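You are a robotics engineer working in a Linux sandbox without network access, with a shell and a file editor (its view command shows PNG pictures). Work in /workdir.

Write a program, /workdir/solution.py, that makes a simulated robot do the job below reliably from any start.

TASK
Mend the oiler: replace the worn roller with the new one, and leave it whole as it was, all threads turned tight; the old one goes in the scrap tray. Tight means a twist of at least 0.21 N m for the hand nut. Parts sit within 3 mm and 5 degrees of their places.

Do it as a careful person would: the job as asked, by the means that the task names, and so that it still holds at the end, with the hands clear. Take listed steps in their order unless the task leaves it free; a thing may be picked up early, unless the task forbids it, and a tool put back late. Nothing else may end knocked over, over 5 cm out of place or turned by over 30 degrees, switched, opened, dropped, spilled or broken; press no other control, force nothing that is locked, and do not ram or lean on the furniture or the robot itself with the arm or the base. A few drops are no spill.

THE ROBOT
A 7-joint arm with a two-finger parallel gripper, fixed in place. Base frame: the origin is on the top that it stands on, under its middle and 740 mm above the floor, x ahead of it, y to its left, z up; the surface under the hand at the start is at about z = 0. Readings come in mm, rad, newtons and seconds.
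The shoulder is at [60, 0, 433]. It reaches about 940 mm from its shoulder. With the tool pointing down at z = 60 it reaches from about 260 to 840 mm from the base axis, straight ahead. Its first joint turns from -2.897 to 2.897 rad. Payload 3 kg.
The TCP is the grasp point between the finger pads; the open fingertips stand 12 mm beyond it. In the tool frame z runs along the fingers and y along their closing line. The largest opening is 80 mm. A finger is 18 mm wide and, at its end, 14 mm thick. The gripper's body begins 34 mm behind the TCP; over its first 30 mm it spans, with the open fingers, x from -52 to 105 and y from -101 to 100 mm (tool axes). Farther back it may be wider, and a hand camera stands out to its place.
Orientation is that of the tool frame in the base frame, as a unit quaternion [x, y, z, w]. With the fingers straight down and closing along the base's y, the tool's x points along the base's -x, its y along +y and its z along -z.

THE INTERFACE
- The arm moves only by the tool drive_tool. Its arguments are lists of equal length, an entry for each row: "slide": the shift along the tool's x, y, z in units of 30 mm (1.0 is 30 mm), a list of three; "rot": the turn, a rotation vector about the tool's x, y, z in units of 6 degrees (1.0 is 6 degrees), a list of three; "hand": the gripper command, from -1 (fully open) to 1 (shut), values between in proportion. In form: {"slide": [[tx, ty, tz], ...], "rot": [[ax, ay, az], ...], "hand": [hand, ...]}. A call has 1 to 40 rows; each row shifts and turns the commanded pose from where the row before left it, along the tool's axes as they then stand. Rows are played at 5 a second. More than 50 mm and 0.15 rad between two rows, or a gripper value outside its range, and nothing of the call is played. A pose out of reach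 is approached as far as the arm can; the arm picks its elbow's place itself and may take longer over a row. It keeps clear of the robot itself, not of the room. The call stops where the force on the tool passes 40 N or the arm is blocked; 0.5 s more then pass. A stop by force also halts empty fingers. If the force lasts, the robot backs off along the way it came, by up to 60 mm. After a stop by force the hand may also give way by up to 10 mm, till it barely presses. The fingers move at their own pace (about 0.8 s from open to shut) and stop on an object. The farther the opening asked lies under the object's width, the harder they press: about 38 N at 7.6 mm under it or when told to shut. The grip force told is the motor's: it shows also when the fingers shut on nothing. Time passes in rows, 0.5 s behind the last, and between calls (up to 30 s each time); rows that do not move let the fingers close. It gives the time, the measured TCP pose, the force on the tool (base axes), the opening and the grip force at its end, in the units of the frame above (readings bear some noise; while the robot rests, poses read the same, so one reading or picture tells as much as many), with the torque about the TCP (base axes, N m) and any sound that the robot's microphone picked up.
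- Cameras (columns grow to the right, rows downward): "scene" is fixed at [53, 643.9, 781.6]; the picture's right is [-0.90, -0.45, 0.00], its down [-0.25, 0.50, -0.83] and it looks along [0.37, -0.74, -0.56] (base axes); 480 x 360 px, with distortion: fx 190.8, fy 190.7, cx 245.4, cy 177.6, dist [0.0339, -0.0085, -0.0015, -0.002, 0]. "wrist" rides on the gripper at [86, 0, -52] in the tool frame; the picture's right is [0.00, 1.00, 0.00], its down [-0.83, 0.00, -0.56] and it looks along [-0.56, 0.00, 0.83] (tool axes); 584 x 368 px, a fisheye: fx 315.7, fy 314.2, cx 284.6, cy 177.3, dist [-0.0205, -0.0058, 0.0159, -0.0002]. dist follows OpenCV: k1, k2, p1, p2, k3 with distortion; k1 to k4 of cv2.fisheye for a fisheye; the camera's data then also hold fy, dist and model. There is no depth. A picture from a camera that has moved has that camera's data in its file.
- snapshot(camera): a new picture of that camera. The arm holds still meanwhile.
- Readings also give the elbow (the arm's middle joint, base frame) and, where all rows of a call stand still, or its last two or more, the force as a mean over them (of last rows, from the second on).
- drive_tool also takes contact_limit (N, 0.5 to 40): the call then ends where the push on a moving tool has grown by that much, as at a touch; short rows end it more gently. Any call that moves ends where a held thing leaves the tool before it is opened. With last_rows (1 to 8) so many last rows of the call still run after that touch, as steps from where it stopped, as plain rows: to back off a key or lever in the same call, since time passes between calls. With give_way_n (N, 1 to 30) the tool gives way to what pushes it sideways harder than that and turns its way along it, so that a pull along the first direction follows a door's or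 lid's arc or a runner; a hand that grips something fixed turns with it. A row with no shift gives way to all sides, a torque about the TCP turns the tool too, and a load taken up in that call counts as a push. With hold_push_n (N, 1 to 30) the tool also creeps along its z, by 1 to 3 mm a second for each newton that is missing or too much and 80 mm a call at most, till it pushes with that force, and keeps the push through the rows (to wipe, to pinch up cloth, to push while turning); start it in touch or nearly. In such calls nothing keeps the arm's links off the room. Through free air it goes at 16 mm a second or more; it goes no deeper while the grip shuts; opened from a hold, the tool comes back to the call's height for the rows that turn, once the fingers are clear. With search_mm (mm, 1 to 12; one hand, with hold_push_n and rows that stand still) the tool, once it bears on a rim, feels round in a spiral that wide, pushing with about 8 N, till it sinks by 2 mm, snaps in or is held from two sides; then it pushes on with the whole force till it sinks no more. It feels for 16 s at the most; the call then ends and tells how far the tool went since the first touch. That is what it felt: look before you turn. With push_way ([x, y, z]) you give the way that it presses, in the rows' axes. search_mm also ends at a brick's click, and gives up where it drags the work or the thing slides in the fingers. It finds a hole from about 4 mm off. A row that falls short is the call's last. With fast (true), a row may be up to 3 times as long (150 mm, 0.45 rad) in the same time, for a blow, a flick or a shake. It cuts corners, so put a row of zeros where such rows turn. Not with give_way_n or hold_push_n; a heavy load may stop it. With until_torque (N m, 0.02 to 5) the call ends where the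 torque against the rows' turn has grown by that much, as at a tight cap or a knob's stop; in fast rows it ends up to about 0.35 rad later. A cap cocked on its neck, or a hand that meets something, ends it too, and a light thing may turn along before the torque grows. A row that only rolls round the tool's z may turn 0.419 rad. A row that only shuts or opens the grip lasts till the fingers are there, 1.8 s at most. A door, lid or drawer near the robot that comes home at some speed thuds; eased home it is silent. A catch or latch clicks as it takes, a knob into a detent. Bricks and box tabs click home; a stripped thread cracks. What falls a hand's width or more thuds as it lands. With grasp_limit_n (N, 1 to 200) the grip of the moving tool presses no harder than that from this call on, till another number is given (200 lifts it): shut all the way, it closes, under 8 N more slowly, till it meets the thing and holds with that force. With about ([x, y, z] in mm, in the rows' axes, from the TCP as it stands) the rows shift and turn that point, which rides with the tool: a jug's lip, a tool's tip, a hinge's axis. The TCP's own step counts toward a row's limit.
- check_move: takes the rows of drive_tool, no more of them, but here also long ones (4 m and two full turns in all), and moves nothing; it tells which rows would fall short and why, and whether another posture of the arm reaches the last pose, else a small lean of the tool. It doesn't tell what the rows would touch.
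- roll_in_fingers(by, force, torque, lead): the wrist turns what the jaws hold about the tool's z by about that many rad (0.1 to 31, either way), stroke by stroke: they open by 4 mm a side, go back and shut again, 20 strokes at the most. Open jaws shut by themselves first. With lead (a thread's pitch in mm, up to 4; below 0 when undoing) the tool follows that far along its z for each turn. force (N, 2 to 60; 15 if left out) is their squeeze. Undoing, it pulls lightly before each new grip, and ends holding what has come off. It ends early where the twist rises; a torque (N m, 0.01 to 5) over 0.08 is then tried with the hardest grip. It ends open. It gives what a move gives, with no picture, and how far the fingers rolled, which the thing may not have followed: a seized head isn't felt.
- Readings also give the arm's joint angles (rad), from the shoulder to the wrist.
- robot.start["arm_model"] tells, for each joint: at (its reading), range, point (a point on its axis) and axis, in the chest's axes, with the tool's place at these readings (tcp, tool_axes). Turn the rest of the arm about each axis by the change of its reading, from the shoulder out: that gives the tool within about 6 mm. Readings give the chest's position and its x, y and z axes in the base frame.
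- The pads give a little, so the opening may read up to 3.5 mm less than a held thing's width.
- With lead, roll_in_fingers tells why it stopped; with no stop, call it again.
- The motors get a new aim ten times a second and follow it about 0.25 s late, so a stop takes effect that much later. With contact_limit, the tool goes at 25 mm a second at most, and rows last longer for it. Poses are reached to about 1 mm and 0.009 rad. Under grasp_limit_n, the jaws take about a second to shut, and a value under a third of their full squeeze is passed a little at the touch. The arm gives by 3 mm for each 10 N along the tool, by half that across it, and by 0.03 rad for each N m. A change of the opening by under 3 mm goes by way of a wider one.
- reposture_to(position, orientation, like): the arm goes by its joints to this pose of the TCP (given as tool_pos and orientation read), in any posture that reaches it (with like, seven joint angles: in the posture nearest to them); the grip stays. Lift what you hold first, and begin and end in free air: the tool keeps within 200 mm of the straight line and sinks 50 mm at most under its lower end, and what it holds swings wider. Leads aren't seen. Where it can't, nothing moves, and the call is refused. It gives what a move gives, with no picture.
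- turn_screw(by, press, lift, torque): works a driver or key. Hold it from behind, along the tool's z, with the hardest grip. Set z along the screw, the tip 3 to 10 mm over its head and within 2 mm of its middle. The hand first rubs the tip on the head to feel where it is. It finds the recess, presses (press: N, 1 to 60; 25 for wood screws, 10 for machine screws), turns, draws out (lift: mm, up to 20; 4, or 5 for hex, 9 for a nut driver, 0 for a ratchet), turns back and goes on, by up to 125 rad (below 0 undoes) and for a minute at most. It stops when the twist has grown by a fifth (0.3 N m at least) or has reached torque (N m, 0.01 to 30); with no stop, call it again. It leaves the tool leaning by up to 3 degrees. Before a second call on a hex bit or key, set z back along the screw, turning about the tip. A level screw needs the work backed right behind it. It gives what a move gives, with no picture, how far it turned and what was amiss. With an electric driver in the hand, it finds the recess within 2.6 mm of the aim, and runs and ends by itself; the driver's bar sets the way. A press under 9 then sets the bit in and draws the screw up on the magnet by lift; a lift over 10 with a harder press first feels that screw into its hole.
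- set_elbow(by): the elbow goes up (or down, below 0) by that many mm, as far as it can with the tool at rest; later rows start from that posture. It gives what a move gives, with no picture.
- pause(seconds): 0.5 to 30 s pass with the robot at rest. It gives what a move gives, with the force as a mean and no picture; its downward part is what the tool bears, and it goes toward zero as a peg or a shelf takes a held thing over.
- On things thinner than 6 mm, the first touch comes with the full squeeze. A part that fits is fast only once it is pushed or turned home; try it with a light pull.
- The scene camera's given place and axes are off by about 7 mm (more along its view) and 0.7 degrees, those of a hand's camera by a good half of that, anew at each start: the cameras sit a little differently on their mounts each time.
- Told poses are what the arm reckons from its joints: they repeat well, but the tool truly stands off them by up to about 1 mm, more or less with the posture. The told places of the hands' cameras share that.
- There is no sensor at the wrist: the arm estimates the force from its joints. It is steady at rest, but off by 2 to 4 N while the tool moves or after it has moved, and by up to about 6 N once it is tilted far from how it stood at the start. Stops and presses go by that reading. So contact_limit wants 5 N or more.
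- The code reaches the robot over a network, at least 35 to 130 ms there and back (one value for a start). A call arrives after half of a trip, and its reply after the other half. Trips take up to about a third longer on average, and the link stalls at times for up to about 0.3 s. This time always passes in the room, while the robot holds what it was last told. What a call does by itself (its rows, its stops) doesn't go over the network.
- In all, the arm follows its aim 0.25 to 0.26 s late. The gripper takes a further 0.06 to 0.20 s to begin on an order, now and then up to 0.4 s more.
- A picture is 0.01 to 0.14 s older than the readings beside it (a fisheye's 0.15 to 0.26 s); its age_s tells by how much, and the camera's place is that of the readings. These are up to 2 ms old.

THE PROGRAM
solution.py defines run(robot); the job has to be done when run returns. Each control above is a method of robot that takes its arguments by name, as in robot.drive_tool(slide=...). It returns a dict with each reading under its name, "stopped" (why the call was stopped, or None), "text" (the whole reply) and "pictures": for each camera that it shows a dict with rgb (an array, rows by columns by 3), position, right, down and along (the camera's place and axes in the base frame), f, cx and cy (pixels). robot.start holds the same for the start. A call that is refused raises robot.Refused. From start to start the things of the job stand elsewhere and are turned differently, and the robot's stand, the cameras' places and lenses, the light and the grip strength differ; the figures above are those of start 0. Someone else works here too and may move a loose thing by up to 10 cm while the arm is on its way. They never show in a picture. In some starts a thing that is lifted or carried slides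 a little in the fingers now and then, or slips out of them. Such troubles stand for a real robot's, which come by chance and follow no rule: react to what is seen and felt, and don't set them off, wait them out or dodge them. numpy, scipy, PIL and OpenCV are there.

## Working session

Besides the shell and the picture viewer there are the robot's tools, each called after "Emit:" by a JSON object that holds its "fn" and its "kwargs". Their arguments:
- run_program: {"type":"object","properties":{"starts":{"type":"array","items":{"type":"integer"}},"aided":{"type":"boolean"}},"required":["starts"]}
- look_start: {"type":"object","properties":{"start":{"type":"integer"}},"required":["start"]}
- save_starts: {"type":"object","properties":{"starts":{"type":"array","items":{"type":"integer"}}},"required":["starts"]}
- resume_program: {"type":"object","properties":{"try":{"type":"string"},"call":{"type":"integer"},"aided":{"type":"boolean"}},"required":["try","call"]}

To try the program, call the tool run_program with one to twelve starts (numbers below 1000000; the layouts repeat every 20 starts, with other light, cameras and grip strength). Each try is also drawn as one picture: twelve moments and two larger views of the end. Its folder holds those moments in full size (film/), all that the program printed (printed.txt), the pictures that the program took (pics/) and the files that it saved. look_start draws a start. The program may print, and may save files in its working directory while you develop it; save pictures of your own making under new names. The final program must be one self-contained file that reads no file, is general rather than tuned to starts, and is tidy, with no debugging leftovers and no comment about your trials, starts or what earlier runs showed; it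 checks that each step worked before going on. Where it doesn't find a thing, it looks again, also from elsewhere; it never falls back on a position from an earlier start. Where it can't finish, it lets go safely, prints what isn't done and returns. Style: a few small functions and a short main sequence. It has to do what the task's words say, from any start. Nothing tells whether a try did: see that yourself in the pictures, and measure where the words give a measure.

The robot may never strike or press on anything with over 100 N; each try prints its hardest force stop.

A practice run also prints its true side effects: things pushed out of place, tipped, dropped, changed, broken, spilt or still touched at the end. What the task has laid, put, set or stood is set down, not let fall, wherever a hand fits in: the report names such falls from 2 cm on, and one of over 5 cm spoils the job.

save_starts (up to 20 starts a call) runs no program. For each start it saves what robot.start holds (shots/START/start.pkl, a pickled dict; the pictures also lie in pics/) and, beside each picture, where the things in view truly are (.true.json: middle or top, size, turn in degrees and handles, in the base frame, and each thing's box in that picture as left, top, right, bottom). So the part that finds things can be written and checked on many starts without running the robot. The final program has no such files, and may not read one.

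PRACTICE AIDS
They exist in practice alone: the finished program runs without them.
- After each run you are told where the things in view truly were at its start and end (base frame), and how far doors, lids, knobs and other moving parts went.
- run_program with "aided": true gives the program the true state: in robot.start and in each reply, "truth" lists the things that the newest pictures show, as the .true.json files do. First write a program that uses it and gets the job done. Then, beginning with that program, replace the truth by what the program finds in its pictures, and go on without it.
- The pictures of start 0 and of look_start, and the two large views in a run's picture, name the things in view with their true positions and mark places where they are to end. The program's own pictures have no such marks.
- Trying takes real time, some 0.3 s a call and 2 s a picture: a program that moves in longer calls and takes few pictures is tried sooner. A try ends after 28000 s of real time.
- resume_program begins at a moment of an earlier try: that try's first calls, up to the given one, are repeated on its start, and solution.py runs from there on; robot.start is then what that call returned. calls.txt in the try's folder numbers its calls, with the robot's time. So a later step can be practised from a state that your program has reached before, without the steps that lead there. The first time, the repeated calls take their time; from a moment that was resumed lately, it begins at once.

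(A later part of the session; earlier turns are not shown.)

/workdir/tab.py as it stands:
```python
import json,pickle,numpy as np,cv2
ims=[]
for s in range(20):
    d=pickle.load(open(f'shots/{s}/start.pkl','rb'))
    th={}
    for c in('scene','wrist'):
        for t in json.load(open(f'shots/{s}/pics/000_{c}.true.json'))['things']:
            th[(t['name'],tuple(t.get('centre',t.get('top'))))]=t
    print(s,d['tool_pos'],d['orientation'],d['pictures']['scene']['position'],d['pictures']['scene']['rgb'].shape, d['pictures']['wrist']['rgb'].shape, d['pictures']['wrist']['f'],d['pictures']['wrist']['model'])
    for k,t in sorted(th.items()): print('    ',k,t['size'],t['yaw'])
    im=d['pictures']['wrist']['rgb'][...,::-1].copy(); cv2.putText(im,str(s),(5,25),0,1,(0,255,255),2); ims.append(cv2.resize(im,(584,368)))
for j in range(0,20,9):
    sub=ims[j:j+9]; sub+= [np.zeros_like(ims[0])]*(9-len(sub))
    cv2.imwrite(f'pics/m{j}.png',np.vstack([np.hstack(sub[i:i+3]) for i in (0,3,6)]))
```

```bash
cd /workdir && ls runs dev && cat dev/sec.sh && python3 tab.py | cut -c1-230 && ls runs/012_start2 | head -30
```

```text
dev:
cam.py
debug.py
e1.py
e10.py
e2.py
e3.py
e4.py
e5.py
e6.py
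e7.py
e8.py
e9.py
fit0.py
fits.py
fix7.pkl
lib0.py
lib1.py
lib2.py
rel.py
sec.sh
show.py
t1.py
t2.py
t3.py
t4.py
t5.py
t6.py
t7.py
t8.py
t9.py
v.py

runs:
002_start1
003_start7
004_start7
005_start7
006_start7
007_start7
008_start7
009_start7
010_start7
011_start0
011_start10
011_start11
011_start12
011_start13
011_start16
011_start17
011_start19
011_start2
011_start3
011_start8
011_start9
012_start0
012_start11
012_start14
012_start2
012_start4
012_start5
012_start7
012_start9
013_start7
#!/bin/sh
# sec.sh run name step_occurrence lines
awk -v n="$2" -v k="${3:-1}" -v m="${4:-40}" 'index($0,"== persist [\x27" n)==1{c++} c>=k&&p<m{print;p++}' /workdir/runs/$1/log.txt | grep -v "check:" | cut -c1-${5:-190}
0 [289.4, -338.2, 411.8] [0.001, 1.0, 0.0, 0.0] [ 53.  643.9 781.6] (360, 480, 3) (368, 584, 3) 315.7 fisheye
     ('hand nut', (400.0, -124.0, 122.0)) [28.0, 28.0, 15.0] -45.0
     ('hand nut', (513.0, -237.0, 122.0)) [28.0, 28.0, 15.0] -45.0
     ('new roller', (508.0, -51.0, 21.0)) [140.0, 40.0, 42.0] 158.0
     ('oil bar', (456.0, -180.0, 126.0)) [184.0, 44.0, 48.0] -45.0
     ('pawl', (275.0, -389.0, 14.0)) [45.0, 34.0, 27.0] -44.0
     ('pressure roller', (456.0, -180.0, 79.0)) [140.0, 40.0, 42.0] -45.0
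     ('scrap tray', (714.0, -311.0, 4.0)) [184.0, 114.0] -48.0
     ('worn roller', (456.0, -180.0, 37.0)) [140.0, 40.0, 42.0] -45.0
1 [450.6, 269.3, 353.5] [0.001, 1.0, 0.0, 0.0] [  56.3 -496.8  622. ] (360, 480, 3) (368, 584, 3) 315.7 fisheye
     ('hand nut', (470.0, 145.0, 122.0)) [28.0, 28.0, 15.0] 0.0
     ('hand nut', (630.0, 145.0, 122.0)) [28.0, 28.0, 15.0] 0.0
     ('leaflet', (650.0, 510.0, 133.0)) [420.0, 193.0, 265.0] 13.0
     ('new roller', (327.0, 144.0, 21.0)) [140.0, 40.0, 42.0] -44.0
     ('oil bar', (550.0, 145.0, 126.0)) [184.0, 44.0, 48.0] 0.0
     ('pressure roller', (550.0, 145.0, 79.0)) [140.0, 40.0, 42.0] 0.0
     ('scrap tray', (825.0, 235.0, 4.0)) [184.0, 114.0] -3.0
     ('worn roller', (550.0, 145.0, 37.0)) [140.0, 40.0, 42.0] 0.0
2 [478.0, 82.9, 326.2] [0.001, 1.0, 0.0, 0.0] [  54.4 -643.6  623.8] (360, 480, 3) (368, 584, 3) 315.7 fisheye
     ('hand nut', (470.0, 194.0, 122.0)) [28.0, 28.0, 15.0] -135.0
     ('hand nut', (583.0, 307.0, 122.0)) [28.0, 28.0, 15.0] -135.0
     ('leaflet', (813.0, 46.0, 133.0)) [420.0, 193.0, 265.0] -146.0
     ('new roller', (649.0, 154.0, 21.0)) [140.0, 40.0, 42.0] 57.0
     ('oil bar', (527.0, 251.0, 126.0)) [184.0, 44.0, 48.0] -135.0
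     ('scrap tray', (396.0, -7.0, 4.0)) [184.0, 114.0] -138.0
     ('scrap tray', (396.0, -7.0, 18.0)) [190.0, 120.0, 35.0] -138.0
     ('worn roller', (527.0, 251.0, 37.0)) [140.0, 40.0, 42.0] -135.0
3 [104.1, -434.7, 397.5] [-0.001, 1.0, 0.0, 0.0] [  53.4 -647.5  619.1] (360, 480, 3) (368, 584, 3) 315.7 fisheye
     ('hand nut', (95.0, -630.0, 122.0)) [28.0, 28.0, 15.0] -90.0
     ('hand nut', (95.0, -470.0, 122.0)) [28.0, 28.0, 15.0] -90.0
     ('new roller', (77.0, -232.0, 21.0)) [140.0, 40.0, 42.0] -56.0
     ('oil bar', (95.0, -550.0, 126.0)) [184.0, 44.0, 48.0] -90.0
     ('pressure roller', (95.0, -550.0, 79.0)) [140.0, 40.0, 42.0] -90.0
     ('scrap tray', (185.0, -825.0, 4.0)) [184.0, 114.0] -93.0
     ('worn roller', (95.0, -550.0, 37.0)) [140.0, 40.0, 42.0] -90.0
4 [484.0, 225.7, 308.1] [0.002, 1.0, 0.0, 0.0] [ 400.6 -493.6  621. ] (360, 480, 3) (368, 584, 3) 315.7 fisheye
     ('hand nut', (420.0, 245.0, 122.0)) [28.0, 28.0, 15.0] 0.0
     ('hand nut', (580.0, 245.0, 122.0)) [28.0, 28.0, 15.0] 0.0
     ('new roller', (432.0, 82.0, 21.0)) [140.0, 40.0, 42.0] -116.0
     ('oil bar', (500.0, 245.0, 126.0)) [184.0, 44.0, 48.0] 0.0
     ('pawl', (519.0, -30.0, 14.0)) [45.0, 34.0, 27.0] 1.0
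     ('pressure roller', (500.0, 245.0, 79.0)) [140.0, 40.0, 42.0] 0.0
     ('scrap tray', (775.0, 335.0, 4.0)) [184.0, 114.0] -3.0
     ('scrap tray', (775.0, 335.0, 18.0)) [190.0, 120.0, 35.0] -3.0
     ('worn roller', (500.0, 245.0, 37.0)) [140.0, 40.0, 42.0] 0.0
5 [440.9, -202.4, 329.5] [0.0, 1.0, 0.0, 0.0] [225.  496.2 620.9] (360, 480, 3) (368, 584, 3) 315.7 fisheye
     ('hand nut', (435.0, -159.0, 122.0)) [28.0, 28.0, 15.0] -45.0
     ('hand nut', (548.0, -272.0, 122.0)) [28.0, 28.0, 15.0] -45.0
     ('new roller', (383.0, 73.0, 21.0)) [140.0, 40.0, 42.0] -90.0
     ('oil bar', (491.0, -216.0, 126.0)) [184.0, 44.0, 48.0] -45.0
     ('pawl', (311.0, -424.0, 14.0)) [45.0, 34.0, 27.0] -44.0
     ('pressure roller', (491.0, -216.0, 79.0)) [140.0, 40.0, 42.0] -45.0
     ('scrap tray', (750.0, -346.0, 4.0)) [184.0, 114.0] -48.0
     ('worn roller', (491.0, -216.0, 37.0)) [140.0, 40.0, 42.0] -45.0
6 [352.6, 348.6, 318.3] [0.001, 1.0, 0.0, 0.0] [ 398.1 -492.2  624.9] (360, 480, 3) (368, 584, 3) 315.7 fisheye
     ('hand nut', (420.0, 245.0, 122.0)) [28.0, 28.0, 15.0] 0.0
     ('hand nut', (580.0, 245.0, 122.0)) [28.0, 28.0, 15.0] 0.0
     ('leaflet', (526.0, 571.0, 133.0)) [420.0, 193.0, 265.0] 6.0
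     ('new roller', (284.0, 287.0, 21.0)) [140.0, 40.0, 42.0] 50.0
     ('oil bar', (500.0, 245.0, 126.0)) [184.0, 44.0, 48.0] 0.0
     ('pressure roller', (500.0, 245.0, 79.0)) [140.0, 40.0, 42.0] 0.0
     ('scrap tray', (775.0, 335.0, 4.0)) [184.0, 114.0] -3.0
     ('worn roller', (500.0, 245.0, 37.0)) [140.0, 40.0, 42.0] 0.0
7 [490.7, 170.5, 336.4] [0.0, 1.0, 0.0, 0.0] [ 401.2 -642.   624.9] (360, 480, 3) (368, 584, 3) 315.7 fisheye
     ('hand nut', (470.0, 145.0, 122.0)) [28.0, 28.0, 15.0] 0.0
     ('hand nut', (630.0, 145.0, 122.0)) [28.0, 28.0, 15.0] 0.0
     ('leaflet', (489.0, 454.0, 133.0)) [420.0, 193.0, 265.0] 0.0
     ('new roller', (378.0, 247.0, 21.0)) [140.0, 40.0, 42.0] 102.0
     ('oil bar', (550.0, 145.0, 126.0)) [184.0, 44.0, 48.0] 0.0
     ('pressure roller', (550.0, 145.0, 79.0)) [140.0, 40.0, 42.0] 0.0
     ('scrap tray', (825.0, 235.0, 4.0)) [184.0, 114.0] -3.0
     ('worn roller', (550.0, 145.0, 37.0)) [140.0, 40.0, 42.0] 0.0
8 [142.4, 363.4, 351.8] [0.0, 1.0, 0.0, 0.0] [ 398.6 -492.6  623. ] (360, 480, 3) (368, 584, 3) 315.7 fisheye
     ('hand nut', (470.0, 245.0, 122.0)) [28.0, 28.0, 15.0] 0.0
     ('hand nut', (630.0, 245.0, 122.0)) [28.0, 28.0, 15.0] 0.0
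     ('new roller', (345.0, 361.0, 21.0)) [140.0, 40.0, 42.0] -24.0
     ('oil bar', (550.0, 245.0, 126.0)) [184.0, 44.0, 48.0] 0.0
     ('pressure roller', (550.0, 245.0, 79.0)) [140.0, 40.0, 42.0] 0.0
     ('scrap tray', (825.0, 335.0, 4.0)) [184.0, 114.0] -3.0
     ('steel strip coil', (70.0, 650.0, 20.0)) [146.0, 146.0, 40.0] 0.0
     ('worn roller', (550.0, 245.0, 37.0)) [140.0, 40.0, 42.0] 0.0
9 [438.4, 323.4, 354.9] [0.001, 1.0, 0.0, -0.001] [222.2 497.7 618.6] (360, 480, 3) (368, 584, 3) 315.7 fisheye
     ('hand nut', (245.0, 320.0, 122.0)) [28.0, 28.0, 15.0] -90.0
     ('hand nut', (245.0, 480.0, 122.0)) [28.0, 28.0, 15.0] -90.0
     ('leaflet', (520.0, 377.0, 133.0)) [420.0, 193.0, 265.0] -88.0
     ('new roller', (228.0, 683.0, 21.0)) [140.0, 40.0, 42.0] -17.0
     ('oil bar', (245.0, 400.0, 126.0)) [184.0, 44.0, 48.0] -90.0
     ('pressure roller', (245.0, 400.0, 79.0)) [140.0, 40.0, 42.0] -90.0
     ('scrap tray', (335.0, 125.0, 4.0)) [184.0, 114.0] -93.0
     ('scrap tray', (335.0, 125.0, 18.0)) [190.0, 120.0, 35.0] -93.0
     ('worn roller', (245.0, 400.0, 37.0)) [140.0, 40.0, 42.0] -90.0
10 [-21.3, 400.4, 413.8] [0.0, 1.0, 0.0, -0.001] [217.8 499.1 778.3] (360, 480, 3) (368, 584, 3) 315.7 fisheye
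     ('hand nut', (245.0, 320.0, 122.0)) [28.0, 28.0, 15.0] -90.0
     ('hand nut', (245.0, 480.0, 122.0)) [28.0, 28.0, 15.0] -90.0
     ('new roller', (341.0, 709.0, 21.0)) [140.0, 40.0, 42.0] 120.0
     ('oil bar', (245.0, 400.0, 126.0)) [184.0, 44.0, 48.0] -90.0
     ('pawl', (-30.0, 380.0, 14.0)) [45.0, 34.0, 27.0] -89.0
     ('pressure roller', (245.0, 400.0, 79.0)) [140.0, 40.0, 42.0] -90.0
     ('scrap tray', (335.0, 125.0, 4.0)) [184.0, 114.0] -93.0
     ('worn roller', (245.0, 400.0, 37.0)) [140.0, 40.0, 42.0] -90.0
11 [484.0, 33.4, 375.8] [0.0, 1.0, 0.0, 0.0] [ 223.6 -495.3  620.5] (360, 480, 3) (368, 584, 3) 315.7 fisheye
     ('hand nut', (329.0, -18.0, 122.0)) [28.0, 28.0, 15.0] -135.0
     ('hand nut', (442.0, 95.0, 122.0)) [28.0, 28.0, 15.0] -135.0
     ('leaflet', (582.0, -249.0, 133.0)) [420.0, 193.0, 265.0] -127.0
     ('new roller', (695.0, 139.0, 21.0)) [140.0, 40.0, 42.0] 64.0
     ('oil bar', (385.0, 39.0, 126.0)) [184.0, 44.0, 48.0] -135.0
     ('pressure roller', (385.0, 39.0, 79.0)) [140.0, 40.0, 42.0] -135.0
     ('scrap tray', (255.0, -219.0, 4.0)) [184.0, 114.0] -138.0
     ('worn roller', (385.0, 39.0, 37.0)) [140.0, 40.0, 42.0] -135.0
12 [273.7, 284.7, 376.1] [-0.001, 1.0, 0.0, 0.0] [ 224.1 -644.6  781.4] (360, 480, 3) (368, 584, 3) 315.7 fisheye
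     ('hand nut', (477.0, 187.0, 122.0)) [28.0, 28.0, 15.0] 45.0
     ('hand nut', (590.0, 301.0, 122.0)) [28.0, 28.0, 15.0] 45.0
     ('leaflet', (331.0, 525.0, 133.0)) [420.0, 193.0, 265.0] 37.0
     ('new roller', (400.0, 272.0, 21.0)) [140.0, 40.0, 42.0] -147.0
     ('oil bar', (534.0, 244.0, 126.0)) [184.0, 44.0, 48.0] 45.0
     ('pressure roller', (534.0, 244.0, 79.0)) [140.0, 40.0, 42.0] 45.0
     ('scrap tray', (665.0, 502.0, 4.0)) [184.0, 114.0] 42.0
     ('worn roller', (534.0, 244.0, 37.0)) [140.0, 40.0, 42.0] 45.0
13 [524.6, -44.2, 373.0] [0.0, 1.0, 0.0, -0.001] [  52.9 -644.1  621.2] (360, 480, 3) (368, 584, 3) 315.7 fisheye
     ('hand nut', (506.0, -159.0, 122.0)) [28.0, 28.0, 15.0] -45.0
     ('hand nut', (619.0, -272.0, 122.0)) [28.0, 28.0, 15.0] -45.0
     ('leaflet', (842.0, -65.0, 133.0)) [420.0, 193.0, 265.0] -39.0
     ('new roller', (454.0, -270.0, 21.0)) [140.0, 40.0, 42.0] 132.0
     ('oil bar', (562.0, -216.0, 126.0)) [184.0, 44.0, 48.0] -45.0
     ('pressure roller', (562.0, -216.0, 79.0)) [140.0, 40.0, 42.0] -45.0
     ('scrap tray', (820.0, -346.0, 4.0)) [184.0, 114.0] -48.0
     ('worn roller', (562.0, -216.0, 37.0)) [140.0, 40.0, 42.0] -45.0
14 [241.1, 365.1, 413.3] [-0.001, 1.0, -0.001, 0.0] [ 399.7 -492.2  623.8] (360, 480, 3) (368, 584, 3) 315.7 fisheye
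     ('hand nut', (370.0, 195.0, 122.0)) [28.0, 28.0, 15.0] 0.0
     ('hand nut', (530.0, 195.0, 122.0)) [28.0, 28.0, 15.0] 0.0
     ('new roller', (326.0, 320.0, 21.0)) [140.0, 40.0, 42.0] -145.0
     ('oil bar', (450.0, 195.0, 126.0)) [184.0, 44.0, 48.0] 0.0
     ('pressure roller', (450.0, 195.0, 79.0)) [140.0, 40.0, 42.0] 0.0
     ('scrap tray', (725.0, 285.0, 4.0)) [184.0, 114.0] -3.0
     ('worn roller', (450.0, 195.0, 37.0)) [140.0, 40.0, 42.0] 0.0
15 [189.8, 382.4, 348.2] [0.002, 1.0, 0.0, 0.0] [ 225.  -643.6  625.6] (360, 480, 3) (368, 584, 3) 315.7 fisheye
     ('hand nut', (470.0, 195.0, 122.0)) [28.0, 28.0, 15.0] 0.0
     ('hand nut', (630.0, 195.0, 122.0)) [28.0, 28.0, 15.0] 0.0
     ('new roller', (527.0, 341.0, 21.0)) [140.0, 40.0, 42.0] -39.0
     ('oil bar', (550.0, 195.0, 126.0)) [184.0, 44.0, 48.0] 0.0
     ('pressure roller', (550.0, 195.0, 79.0)) [140.0, 40.0, 42.0] 0.0
     ('scrap tray', (825.0, 285.0, 4.0)) [184.0, 114.0] -3.0
     ('steel strip coil', (70.0, 600.0, 20.0)) [146.0, 146.0, 40.0] 0.0
     ('worn roller', (550.0, 195.0, 37.0)) [140.0, 40.0, 42.0] 0.0
16 [466.1, 134.7, 330.5] [0.0, 1.0, 0.0, 0.0] [ 403.4 -493.8  622.1] (360, 480, 3) (368, 584, 3) 315.7 fisheye
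     ('hand nut', (265.0, 400.0, 122.0)) [28.0, 28.0, 15.0] 45.0
     ('hand nut', (378.0, 513.0, 122.0)) [28.0, 28.0, 15.0] 45.0
     ('new roller', (347.0, 272.0, 21.0)) [140.0, 40.0, 42.0] -171.0
     ('oil bar', (322.0, 456.0, 126.0)) [184.0, 44.0, 48.0] 45.0
     ('pawl', (530.0, 276.0, 14.0)) [45.0, 34.0, 27.0] 46.0
     ('pressure roller', (322.0, 456.0, 79.0)) [140.0, 40.0, 42.0] 45.0
     ('scrap tray', (452.0, 714.0, 4.0)) [184.0, 114.0] 42.0
     ('worn roller', (322.0, 456.0, 37.0)) [140.0, 40.0, 42.0] 45.0
17 [427.3, 267.5, 337.3] [0.0, 1.0, 0.0, 0.0] [ 399.2 -642.6  622.7] (360, 480, 3) (368, 584, 3) 315.7 fisheye
     ('hand nut', (370.0, 145.0, 122.0)) [28.0, 28.0, 15.0] 0.0
     ('hand nut', (530.0, 145.0, 122.0)) [28.0, 28.0, 15.0] 0.0
     ('leaflet', (354.0, 454.0, 133.0)) [420.0, 193.0, 265.0] 7.0
     ('new roller', (368.0, 273.0, 21.0)) [140.0, 40.0, 42.0] 179.0
     ('oil bar', (450.0, 145.0, 126.0)) [184.0, 44.0, 48.0] 0.0
     ('pressure roller', (450.0, 145.0, 79.0)) [140.0, 40.0, 42.0] 0.0
     ('scrap tray', (725.0, 235.0, 4.0)) [184.0, 114.0] -3.0
     ('scrap tray', (725.0, 235.0, 18.0)) [190.0, 120.0, 35.0] -3.0
     ('worn roller', (450.0, 145.0, 37.0)) [140.0, 40.0, 42.0] 0.0
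18 [228.2, -308.0, 371.3] [0.001, 1.0, 0.0, 0.0] [221.9 494.  780.9] (360, 480, 3) (368, 584, 3) 315.7 fisheye
     ('hand nut', (435.0, -159.0, 122.0)) [28.0, 28.0, 15.0] -45.0
     ('hand nut', (548.0, -272.0, 122.0)) [28.0, 28.0, 15.0] -45.0
     ('new roller', (284.0, -135.0, 21.0)) [140.0, 40.0, 42.0] -111.0
     ('oil bar', (491.0, -216.0, 126.0)) [184.0, 44.0, 48.0] -45.0
     ('pawl', (311.0, -424.0, 14.0)) [45.0, 34.0, 27.0] -44.0
     ('pressure roller', (491.0, -216.0, 79.0)) [140.0, 40.0, 42.0] -45.0
     ('scrap tray', (750.0, -346.0, 4.0)) [184.0, 114.0] -48.0
     ('worn roller', (491.0, -216.0, 37.0)) [140.0, 40.0, 42.0] -45.0
19 [465.1, 254.6, 334.1] [0.001, 1.0, 0.0, 0.0] [ 219.6 -642.4  623.3] (360, 480, 3) (368, 584, 3) 315.7 fisheye
     ('hand nut', (470.0, 245.0, 122.0)) [28.0, 28.0, 15.0] 0.0
     ('hand nut', (630.0, 245.0, 122.0)) [28.0, 28.0, 15.0] 0.0
     ('leaflet', (585.0, 566.0, 133.0)) [420.0, 193.0, 265.0] 5.0
     ('new roller', (251.0, 456.0, 21.0)) [140.0, 40.0, 42.0] 70.0
     ('oil bar', (550.0, 245.0, 126.0)) [184.0, 44.0, 48.0] 0.0
     ('pawl', (569.0, -30.0, 14.0)) [45.0, 34.0, 27.0] 1.0
     ('pressure roller', (550.0, 245.0, 79.0)) [140.0, 40.0, 42.0] 0.0
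     ('scrap tray', (825.0, 335.0, 4.0)) [184.0, 114.0] -3.0
     ('worn roller', (550.0, 245.0, 37.0)) [140.0, 40.0, 42.0] 0.0
calls.txt
film
film.png
fits.pkl
log.txt
pics
printed.txt
relief.pkl
solution.py
v000.pkl
v001.pkl
v002.pkl
v003.pkl
v004.pkl
v005.pkl
v006.pkl
v007.pkl
v008.pkl
v009.pkl
v010.pkl
v011.pkl
v012.pkl
v013.pkl
v014.pkl
v015.pkl
v016.pkl
v017.pkl
v018.pkl
v019.pkl
v020.pkl
```

View /workdir/start0/pics/000_wrist.png

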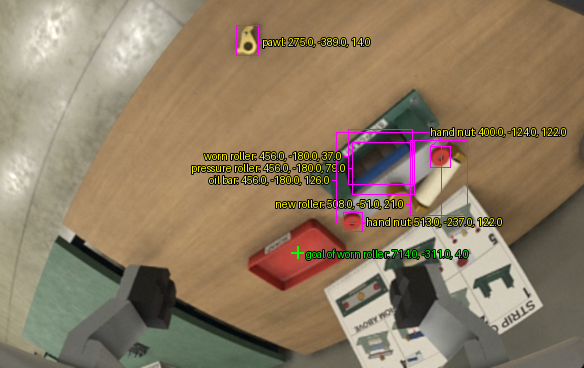

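```bash
cd /workdir && grep -h PRINT runs/012_start*/log.txt | sort | uniq -c | sort -rn | head -20; echo; grep -n -B12 "MISHAP" runs/012_start4/log.txt | grep -v check: | head -50 | cut -c1-220
```

```text
     10 PRINT The new roller: it stuck on the way down.
      6 PRINT The pressure roller: it stuck on the way down.
      5 PRINT The oil bar: it cannot be made out between the fingers.
      5 PRINT The new roller: there is no room for the hand.
      5 PRINT The first nut: the wrist was stopped in a turn.
      4 PRINT The second nut: it would not go in.
      4 PRINT The first nut: it would not go in.
      3 PRINT Stopped: the new roller could not be dealt with. Not done: fit new roller, fit pressure roller, fit oil bar, screw_on second nut, screw_on first nut
      1 PRINT The worn roller: the scrap tray is not where it was.
      1 PRINT The oiler is mended.
      1 PRINT The oil bar: the arm was stopped on its way.
      1 PRINT The new roller: it lies too far askew in the fingers.
      1 PRINT The first nut: there is no room for the hand.
      1 PRINT The first nut: it slipped out of the fingers.
      1 PRINT Stopped: the pressure roller could not be dealt with. Not done: fit pressure roller, fit oil bar, screw_on second nut, screw_on first nut
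      1 PRINT Stopped: the oil bar could not be dealt with. Not done: lay_aside oil bar, lay_aside pressure roller, scrap worn roller, fit new roller, fit pressure roller, fit oil bar, screw_on second nut, screw_on first nut
      1 PRINT Stopped: the first nut was not found. Not done: screw_on first nut
      1 PRINT Stopped: the first nut could not be dealt with. Not done: lay_aside first nut, lay_aside second nut, lay_aside oil bar, lay_aside pressure roller, scrap worn roller, fit new roller, fit pressure roller, fit oil bar, screw_on second nut, screw_on first nut

148- 235.8 #133 drive n1 [500.9, 245.5, 152.2] F [-0.6, 0.1, 3.3] Tz 0.13 gap 54.0 0.0   
149- 236.7 #134 drive n1 [500.1, 244.6, 152.1] F [0.2, 0.8, 3.0] Tz 0.08 gap 54.0 0.1   
150- 237.5 #135 drive n1 [500.0, 244.6, 152.1] F [0.3, 0.7, 2.8] Tz 0.07 gap 54.0 0.1   
151- 238.3 #136 drive n1 [500.0, 244.6, 152.1] F [0.2, 0.7, 3.2] Tz 0.04 gap 54.0 0.0   
152- 239.6 #137 drive n3 10 [500.7, 244.2, 140.1] F [-0.7, 1.2, 3.9] Tz 0.22 gap 54.0 0.0   
153- 240.8 #138 drive n1 [500.7, 244.1, 140.1] F [-0.5, 1.0, 4.0] Tz 0.2 gap 31.6 42.3   
154- 242.9 #139 drive n7 20 [500.6, 243.7, 170.3] F [0.0, 1.0, -2.5] Tz 0.1 gap 31.6 42.0   
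155-       PIC 13
156-       locate BAR [499.62 244.18 166.05   0.11   0.01  -0.03] moved [-0.49  0.37 -0.44 -0.08  0.03 -0.05] q 0.82
157-       INHAND oil bar [-0.97  0.47 -3.25 -0.16 -0.    0.02] oil [ -0.58  -0.1  166.76  -0.05   0.03  -0.08] truth [([500.0, 245.0, 156.0], 0.0, 0)]
158-== park [] real 265
159- 247.4 #142 drive n11 [623.5, 85.9, 87.1] F [-1.0, 0.5, 0.9] Tz 0.1 gap 0.0 29.9 stopped in row 11: the held thing left the tool; the commanded pose is now the measured on  ['heard: thud']
160:!! MISHAP in park : the arm was stopped on its way
--
360-       INHAND pressure roller [ -4.04   0.13 -10.04   2.48   0.33  -0.34] oil [ -0.55   1.21 128.66  -0.14   0.36   2.39] truth [([502.0, 246.0, 136.0], 0.0, 7)]
361-       locate oiler [499.5  244.58  -0.58   0.14  -0.08   0.05] moved [-0.74  0.15  0.13 -0.01 -0.07 -0.02] q 0.55
362- 450.4 #298 drive n1 [483.2, 246.1, 144.4] F [-1.2, -0.4, -3.4] Tz 0.04 gap 39.5 42.2   
363- 451.3 #299 drive n1 [483.4, 244.9, 144.5] F [-0.4, 0.3, -2.8] Tz 0.06 gap 39.5 41.8   
364- 453.5 #300 drive n7 10 [483.7, 245.3, 130.8] F [-0.7, 0.5, -2.3] Tz 0.34 gap 39.5 42.0   
365-       PIC 35
366-       locate ROLLER [500.62 245.69 114.41   0.19   0.43   1.11] moved [ 1.03  0.7   0.22  0.93 -0.15 -0.21] q 0.64
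367-       INHAND pressure roller [-3.    0.82 -9.8   3.41  0.18 -0.56] oil [  0.41   1.36 115.12   0.03   0.45   1.06] truth [([503.0, 246.0, 123.0], 1.0, 7)]
368- 455.5 #302 drive n8 10 [483.4, 244.9, 122.8] F [-0.2, 0.1, -4.3] Tz 0.11 gap 39.5 42.6 stopped in row 4: the force on the tool changed by as much as was asked; the commanded pos  
369-PRINT The pressure roller: it stuck on the way down.
370-== recover ['pressure roller'] real 471
371- 458.4 #303 drive n11 25 [483.3, 244.8, 175.6] F [-0.4, 1.9, -6.4] Tz 0.13 gap 39.5 42.0   
372:!! MISHAP in persist : the pressure roller could not be dealt with
```

```bash
cd /workdir && grep -v "check:" runs/012_start2/log.txt | grep -v "PIC" | awk '/== persist \[.second nut/{c++} c==2' | head -75 | cut -c1-250; cat dev/v.py dev/fits.py
```

```text
== persist ['second nut'] real 487
== take ['second nut'] real 487
 461.4 #319 drive n17 [328.2, 275.2, 84.6] F [-1.1, -0.8, 2.6] Tz 0.07 gap 47.6 0.0   
 462.7 #320 drive n1 [328.1, 275.2, 84.7] F [0.0, -0.4, 2.5] Tz 0.06 gap 50.7 0.1   
       locate NUT [330.28 277.02  10.91  45.6   -0.07  -0.04] moved [ 1.32 -0.86  0.41 -0.04 -0.07 -0.01] q 0.94
 463.9 #322 drive n1 [329.5, 275.5, 84.7] F [-0.5, -1.7, 3.1] Tz -0.02 gap 50.7 0.0   
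 466.9 #323 drive n12 10 [329.5, 275.3, 26.7] F [0.4, -0.2, 2.6] Tz 0.14 gap 50.7 0.1   
 467.7 #324 drive n1 [329.6, 275.4, 26.9] F [0.3, -0.6, 2.5] Tz 0.1 gap 50.7 0.0   
 468.4 #325 drive n1 [330.1, 276.3, 26.8] F [0.1, -0.2, 2.4] Tz 0.1 gap 50.7 0.0   
 469.2 #326 drive n1 [330.5, 277.0, 26.8] F [-1.3, 0.7, 2.8] Tz 0.06 gap 50.7 0.0   
 470.4 #327 drive n3 10 [330.9, 277.0, 14.9] F [-1.2, -1.1, 3.3] Tz 0.1 gap 50.7 0.1   
 471.5 #328 drive n1 [330.5, 276.5, 15.0] F [-0.1, -0.6, 2.0] Tz 0.03 gap 26.5 37.9   
 473.9 #329 drive n9 20 [330.2, 276.6, 60.3] F [-0.5, -1.1, 3.1] Tz -0.12 gap 26.5 37.7   
       locate NUT [330.06 276.22  57.51  45.6    0.98  -0.32] moved [ 0.05 -0.62  1.61 -0.32  0.98 -0.  ] q 0.79
       INHAND second nut [-0.37 -0.16  0.71 -0.21  0.94  0.06] oil [-119.42  158.72   56.84   -0.01    0.97   -0.3 ] truth [([331.0, 277.0, 53.0], 178.0, 0), ([414.0, 363.0, 8.0], -180.0, 0)]
== enter [] real 505
 477.7 #332 drive n13 [582.5, 306.4, 161.8] F [-1.5, -1.2, 2.0] Tz -0.12 gap 26.5 37.7   
== line_up [] real 509
 478.7 #333 drive n2 [583.2, 306.5, 147.4] F [0.0, -0.9, 1.4] Tz -0.16 gap 26.5 38.1   
       locate NUT [583.19 306.38 144.17  45.7    0.47  -0.42] moved [ 0.23  0.1  -0.43  0.04  0.42 -0.  ] q 0.78
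       INHAND second nut [-0.15 -0.07  0.27 -0.17  1.36  0.06] oil [ 79.19  -1.08 143.52   0.09   0.45  -0.41] truth [([583.0, 307.0, 140.0], 178.0, 1), ([414.0, 363.0, 8.0], -180.0, 0)]
       locate oiler [527.56 250.31   0.85  45.56  -0.01   0.  ] moved [ 0.24 -0.51  0.19  0.02 -0.02 -0.05] q 0.8
 480.6 #336 drive n1 [583.3, 305.6, 147.0] F [-0.3, -1.4, 0.8] Tz -0.08 gap 26.5 38.3   
 481.4 #337 drive n1 [583.1, 307.2, 148.3] F [-0.8, -1.3, 1.9] Tz -0.11 gap 26.5 38.2   
 482.1 #338 drive n1 [583.1, 307.0, 148.2] F [-0.5, -1.3, 2.1] Tz -0.07 gap 26.5 38.2   
 482.9 #339 drive n1 [583.8, 307.9, 148.0] F [-1.0, -1.6, 2.2] Tz -0.13 gap 26.5 37.3   
 484.8 #340 drive n6 10 [584.1, 307.3, 141.6] F [-0.3, -1.9, 3.8] Tz -0.05 gap 26.5 37.8 stopped in row 6: the force on the tool changed by as much as was asked; the commanded pos  
       locate NUT [583.89 306.78 138.91  45.23  -0.05  -0.44] moved [-0.45 -0.15  0.54 -0.2  -0.07 -0.  ] q 0.81
       INHAND second nut [-0.58 -0.21  0.82 -0.38  1.29  0.06] oil [ 79.96  -1.29 138.26  -0.38  -0.06  -0.43] truth [([585.0, 308.0, 134.0], 178.0, 1), ([414.0, 363.0, 8.0], -180.0, 0)]
 486.2 #342 drive n2 25 [584.4, 307.5, 149.0] F [-0.5, 0.4, 1.5] Tz -0.18 gap 26.5 37.8   
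== line_up [] real 524
 487.0 #343 drive n1 [582.9, 308.8, 145.5] F [0.2, -1.4, 3.7] Tz -0.09 gap 26.5 37.7   
       locate NUT [582.14 307.53 143.34  45.75   0.58   0.27] moved [-0.91 -0.15  0.53  0.2   0.6  -0.  ] q 0.83
       INHAND second nut [-1.49 -0.36  1.37 -0.18  1.89  0.05] oil [ 79.28   0.48 142.69   0.14   0.57   0.28] truth [([583.0, 310.0, 138.0], 178.0, 1), ([414.0, 363.0, 8.0], -180.0, 0)]
       locate oiler [527.54 249.96   1.14  45.55   0.06  -0.01] moved [-0.02 -0.75  0.47 -0.    0.04 -0.05] q 0.8
 488.6 #346 drive n1 [584.6, 309.3, 145.6] F [0.0, -1.2, 1.7] Tz -0.09 gap 26.5 37.9   
 489.4 #347 drive n1 [584.6, 309.3, 145.6] F [0.5, -0.5, 2.2] Tz -0.09 gap 26.5 37.7   
 490.1 #348 drive n1 [585.4, 308.9, 145.5] F [1.5, -1.6, 3.1] Tz -0.12 gap 26.5 37.6   
 490.9 #349 drive n1 [585.4, 308.9, 145.5] F [1.6, -1.5, 3.2] Tz -0.12 gap 26.5 37.2   
 492.6 #350 drive n6 10 [585.6, 309.5, 142.2] F [-0.8, -2.0, 3.9] Tz 0.04 gap 26.5 37.9 stopped in row 5: the force on the tool changed by as much as was asked; the commanded pos  
       locate NUT [585.04 308.62 139.83  45.75  -0.12   0.37] moved [ 0.4   0.12 -0.19  0.07 -0.19  0.  ] q 0.83
       INHAND second nut [-1.09 -0.24  1.17 -0.11  1.7   0.05] oil [ 82.08  -0.83 139.19   0.14  -0.13   0.38] truth [([586.0, 310.0, 135.0], 178.0, 2), ([414.0, 363.0, 8.0], -180.0, 0)]
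 493.9 #352 drive n2 25 [585.1, 309.4, 148.2] F [0.8, -0.4, 2.6] Tz 0.0 gap 26.5 37.6   
== line_up [] real 538
 494.6 #353 drive n1 [583.0, 308.5, 145.7] F [0.3, -1.2, 0.5] Tz 0.0 gap 26.5 38.2   
       locate NUT [582.45 307.14 143.27  45.74  -0.01  -0.24] moved [-0.34 -0.32 -0.07 -0.1   0.15  0.  ] q 0.82
       INHAND second nut [-1.43 -0.56  1.11 -0.21  1.84  0.05] oil [ 79.21  -0.02 142.62   0.13  -0.02  -0.23] truth [([584.0, 309.0, 138.0], 178.0, 2), ([414.0, 363.0, 8.0], -180.0, 0)]
       locate oiler [527.1  249.94   0.52  45.57   0.02  -0.02] moved [-0.34 -0.45 -0.14 -0.01  0.01 -0.04] q 0.8
 496.3 #356 drive n1 [582.1, 307.4, 145.3] F [0.2, -1.2, 2.6] Tz 0.07 gap 26.5 38.4   
 497.0 #357 drive n1 [583.0, 308.5, 145.1] F [-0.9, -0.1, 2.9] Tz 0.08 gap 26.5 38.0   
 497.8 #358 drive n1 [583.5, 307.8, 145.0] F [-2.1, -0.1, 3.5] Tz 0.09 gap 26.5 38.1   
 498.6 #359 drive n1 [583.5, 307.8, 145.0] F [-2.1, 0.1, 4.1] Tz 0.09 gap 26.5 38.2   
 500.3 #360 drive n6 10 [583.5, 307.1, 141.0] F [-1.7, -1.8, 2.4] Tz 0.16 gap 26.5 38.0 stopped in row 6: the force on the tool changed by as much as was asked; the commanded pos  
       locate NUT [583.05 306.08 138.57  45.74  -0.17  -0.27] moved [ 0.31  0.17 -0.   -0.02 -0.16 -0.  ] q 0.8
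       INHAND second nut [-1.12 -0.39  1.1  -0.23  1.68  0.05] oil [ 78.88  -1.18 137.92   0.13  -0.19  -0.26] truth [([584.0, 308.0, 134.0], 178.0, 2), ([414.0, 363.0, 8.0], -180.0, 0)]
 501.7 #362 drive n2 25 [582.9, 307.1, 148.1] F [-0.6, -0.5, 3.3] Tz 0.0 gap 26.5 38.6   
== line_up [] real 553
 502.5 #363 drive n1 [583.3, 309.5, 145.8] F [-0.5, -1.1, 2.6] Tz 0.1 gap 26.5 38.3   
       locate NUT [583.53 309.49 142.47  45.74  -0.45  -0.29] moved [ 1.2   0.22 -0.9  -0.02 -0.27 -0.  ] q 0.8
       INHAND second nut [ 0.05 -0.17  0.17 -0.26  1.41  0.05] oil [ 81.65   0.86 141.83   0.13  -0.46  -0.28] truth [([584.0, 310.0, 138.0], 178.0, 2), ([414.0, 363.0, 8.0], -180.0, 0)]
       locate oiler [527.43 250.1    0.9   45.57   0.06   0.02] moved [ 0.   -0.57  0.23  0.03  0.05 -0.04] q 0.79
 504.4 #366 drive n1 [582.1, 308.3, 146.7] F [-0.3, -0.9, 2.9] Tz 0.06 gap 26.5 38.0   
 505.2 #367 drive n1 [582.1, 308.3, 146.6] F [-0.6, -1.1, 2.7] Tz 0.08 gap 26.5 38.4   
 506.0 #368 drive n1 [582.9, 307.5, 146.6] F [-0.4, -1.6, 4.4] Tz 0.13 gap 26.5 37.6   
 506.7 #369 drive n1 [582.8, 307.5, 146.6] F [-0.1, -1.9, 4.0] Tz 0.1 gap 26.5 38.2   
 508.7 #370 drive n6 10 [583.2, 306.8, 140.6] F [-2.6, -1.6, 3.8] Tz 0.11 gap 26.5 37.9 stopped in row 6: the force on the tool changed by as much as was asked; the commanded pos  
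       locate NUT [584.13 307.3  137.28  45.7   -0.02   0.24] moved [ 0.88 -0.18  0.01  0.05 -0.12 -0.  ] q 0.77
       INHAND second nut [ 0.93 -0.35  0.16 -0.21  1.29  0.05] oil [ 80.5   -1.11 136.63   0.09  -0.03   0.25] truth [([584.0, 308.0, 133.0], 178.0, 1), ([414.0, 363.0, 8.0], -180.0, 0)]
 510.1 #372 drive n2 25 [583.1, 308.9, 149.1] F [-1.8, 0.0, 1.7] Tz 0.02 gap 26.5 38.3   
== line_up [] real 568
 510.9 #373 drive n1 [581.8, 308.9, 146.1] F [-0.8, -2.5, 3.3] Tz -0.02 gap 26.5 37.8   
       locate NUT [581.64 307.96 144.03  45.23   0.38  -0.31] moved [-1.79 -0.2   1.25  0.01  0.54  0.01] q 0.82
       INHAND second nut [-0.83 -0.55  1.45 -0.2   1.82  0.05] oil [ 79.24   1.14 143.38  -0.38   0.36  -0.29] truth [([582.0, 310.0, 139.0], 178.0, 1), ([414.0, 363.0, 8.0], -180.0, 0)]
       locate oiler [528.19 250.09   1.21  45.65   0.04  -0.  ] moved [ 0.52 -1.12  0.54  0.01  0.03  0.04] q 0.79
 512.5 #376 drive n1 [584.7, 308.2, 145.6] F [-0.3, -0.6, 1.8] Tz -0.03 gap 26.5 38.4   
import sys,pickle,glob,time
for f in('a_base','b_view','c_arm','d_site','e_job'): exec(open(f'/workdir/src/{f}.py').read())
np.set_printoptions(suppress=True,precision=2,linewidth=200)
def L(f):
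    p=pickle.load(open(f,'rb'))
    if isinstance(p,dict) and 'rgb' in p and p['rgb'].ndim<3: p['rgb']=cv2.imdecode(p['rgb'],1)
    return p
def stack(ims,cols):
    H=max(i.shape[0] for i in ims);W=max(i.shape[1] for i in ims)
    ims=[np.pad(i,((0,H-i.shape[0]),(0,W-i.shape[1]),(0,0))) for i in ims]
    while len(ims)%cols: ims.append(np.zeros_like(ims[0]))
    return np.vstack([np.hstack(ims[i:i+cols]) for i in range(0,len(ims),cols)])
def draw(v,items,sc=2,text='',edges=False):
    im=(255*(v.lens['rgb'][...,::-1]/255.)**.75).astype(np.uint8)
    if edges: im[v.edge_distance.min(2)==0]=(0,255,0)
    im[v.blind&(np.indices(v.blind.shape).sum(0)%6==0)]=(255,255,0)
    im=cv2.resize(im,None,fx=sc,fy=sc,interpolation=cv2.INTER_CUBIC)
    for shape,T in items:
        C=inv(v.camera)@T; P,_=outline(shape,C)
        for x,y in (v.pixels(apply(C,P))+.5)*sc-.5:
            if abs(x)+abs(y)<1e4: cv2.circle(im,(int(round(x)),int(round(y))),1,(255,0,255),-1)
    cv2.putText(im,text,(5,20),0,.6,(0,255,255),2)
    return im
# fits.py run scale cols pic pic ...   (draws the fits made in those pictures)
from v import *
SH={'ROLLER':ROLLER,'BAR':BAR,'NUT':NUT,'TRAY':TRAY}
def getview(run,n):
    p=L(f'/workdir/runs/{run}/v{n:03d}.pkl'); v=View(p,p['gap'],p['T']); v.mount(p['state']['correction']); v.state=p['state']; return v
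def asm(v): return sum((shifted(KINDS[n].shape,KINDS[n].seat[:3,3]) for n in v.state['seated']),FRAME)
if __name__=='__main__':
    sc,cols=float(sys.argv[1]),int(sys.argv[2]); ims=[]
    for a in sys.argv[3:]:
        run,ns=a.split(':'); F=L(f'/workdir/runs/{run}/fits.pkl')
        for n in map(int,ns.split(',')):
            v=getview(run,n); it={f[1]:f for f in F if f[0]==n}
            ims.append(draw(v,[(SH.get(k) or asm(v),f[3]) for k,f in it.items()],sc,f'{run}:{n} '+' '.join(f'{f[4]:.2f}' for f in it.values())))
    cv2.imwrite('/workdir/pics/a.png',stack(ims,cols))
```

```bash
cd /workdir && sed -n 159,200p runs/012_start4/log.txt | grep -v check: | cut -c1-230; cat runs/012_start4/printed.txt | tail -20; ls runs/012_start4/film | head -20
```

```text
 247.4 #142 drive n11 [623.5, 85.9, 87.1] F [-1.0, 0.5, 0.9] Tz 0.1 gap 0.0 29.9 stopped in row 11: the held thing left the tool; the commanded pose is now the measured on  ['heard: thud']
!! MISHAP in park : the arm was stopped on its way
PRINT The oil bar: the arm was stopped on its way.
== recover ['oil bar'] real 268
 248.4 #143 drive n1 [623.5, 85.9, 87.0] F [-0.7, 0.7, 1.1] Tz 0.14 gap 15.0 0.0   
 252.7 #144 drive n18 25 [624.3, 85.4, 174.6] F [-1.5, 1.3, 0.2] Tz 0.09 gap 15.0 0.2   
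 254.7 #146 drive n6 [637.1, 87.9, 173.7] F [-1.5, 0.4, 2.7] Tz 0.13 gap 15.0 0.0   
       PIC 14
       locate BAR [632.06  41.35  34.4    7.03   0.04   0.17] moved [ 9.74  1.1  -0.6   0.17  0.04  0.12] q 0.91
== persist ['pressure roller'] real 275
== take ['pressure roller'] real 275
 258.1 #149 drive n10 [481.2, 244.3, 143.2] F [-1.6, 0.6, 1.0] Tz 0.09 gap 15.0 0.1   
 259.5 #150 drive n1 [481.1, 244.0, 143.1] F [-1.3, 0.2, 1.4] Tz 0.01 gap 63.6 0.1   
 262.2 #151 drive n10 10 [481.2, 244.0, 96.5] F [-0.8, -0.3, 2.8] Tz 0.23 gap 63.6 0.0   
 263.1 #152 drive n1 [481.2, 244.1, 96.7] F [-0.7, -0.2, 2.7] Tz 0.23 gap 63.6 0.1   
 263.9 #153 drive n1 [480.5, 244.0, 96.6] F [-0.5, 0.1, 2.5] Tz 0.18 gap 63.6 0.0   
 264.8 #154 drive n1 [480.4, 244.1, 96.7] F [-0.2, 0.1, 2.4] Tz 0.15 gap 63.6 0.0   
 266.0 #155 drive n3 10 [481.1, 244.8, 84.3] F [-0.3, 0.5, 1.9] Tz 0.24 gap 63.6 0.1   
 267.8 #156 drive n1 [480.5, 244.3, 84.4] F [0.2, 0.5, 0.2] Tz 0.25 gap 39.8 41.7   
 270.6 #157 drive n11 20 [480.1, 244.8, 134.0] F [-1.9, -0.4, -4.5] Tz -0.07 gap 39.8 41.8   
       PIC 15
       locate ROLLER [499.22 245.01 128.28   0.18  -0.45  -0.43] moved [ 0.01  0.64  0.33 -0.6  -0.55  0.05] q 0.79
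       INHAND pressure roller [-0.84  0.13  0.9  -0.37 -0.8  -0.07] oil [ -0.99   0.7  128.99   0.02  -0.43  -0.49] truth [([500.0, 246.0, 129.0], 0.0, 0)]
== park [] real 288
 275.4 #160 drive n13 [241.6, 423.0, 71.7] F [-1.2, -0.7, -3.9] Tz 0.07 gap 39.8 41.8   
       PIC 16
       locate ROLLER [260.67 423.27  65.92  -0.09  -0.05   0.59] moved [-0.    0.06  0.1   0.57 -0.08 -0.16] q 0.81
       INHAND pressure roller [-0.85  0.19  1.    0.2  -0.87 -0.23] oil [-239.05  179.58   66.51   -0.25   -0.04    0.53] truth [([260.0, 424.0, 66.0], 0.0, 1)]
 277.0 #162 drive n1 [241.2, 422.6, 66.9] F [-0.6, 0.4, -3.0] Tz 0.19 gap 39.8 41.5   
 279.7 #163 drive n9 8 [241.5, 422.5, 27.7] F [-2.4, 0.2, -4.3] Tz -0.14 gap 39.8 41.6 stopped in row 9: the force on the tool changed by as much as was asked; the commanded pos  
 280.8 #164 drive n1 [241.5, 422.8, 27.6] F [-2.1, -0.3, 0.7] Tz -0.24 gap 57.7 0.1   
 282.8 #165 drive n7 15 [241.2, 422.9, 58.1] F [-2.5, -0.2, 0.5] Tz -0.02 gap 57.7 0.0   
== persist ['worn roller'] real 301
== take ['worn roller'] real 301
 286.2 #167 drive n13 [466.6, 245.9, 145.0] F [-1.4, -0.4, 3.3] Tz 0.11 gap 57.7 0.1   
 287.3 #168 drive n1 [466.4, 245.9, 144.9] F [-1.0, -0.5, 2.8] Tz 0.07 gap 63.7 0.2   
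 291.8 #169 drive n18 10 [467.6, 246.4, 56.0] F [-2.2, 1.4, 2.7] Tz 0.12 gap 63.7 0.0   
 292.6 #170 drive n1 [467.6, 246.4, 56.2] F [-2.3, 1.6, 2.4] Tz 0.11 gap 63.7 0.1   
 293.4 #171 drive n1 [466.2, 244.3, 56.2] F [-1.8, 2.0, 2.0] Tz -0.02 gap 63.7 0.0   
 294.7 #172 drive n3 10 [466.4, 244.6, 44.1] F [-0.8, 0.1, 3.0] Tz -0.04 gap 63.7 0.1   
 295.9 #173 drive n1 [466.3, 244.5, 44.2] F [0.0, -0.5, 2.8] Tz 0.09 gap 39.8 41.9   
 300.4 #174 drive n19 20 [467.5, 245.2, 136.7] F [0.0, 0.3, -2.8] Tz 0.02 gap 39.8 41.6   
The oil bar: the arm was stopped on its way.
The pressure roller: it stuck on the way down.
The pressure roller: it stuck on the way down.
The pressure roller: it stuck on the way down.
The pressure roller: it stuck on the way down.
The pressure roller: it stuck on the way down.
Stopped: the pressure roller could not be dealt with. Not done: fit pressure roller, fit oil bar, screw_on second nut, screw_on first nut
END real 473 cpu 27
00_0s.png
01_25s.png
02_55s.png
03_74s.png
04_100s.png
05_131s.png
06_165s.png
07_210s.png
08_262s.png
09_307s.png
10_383s.png
11_458s.png
```

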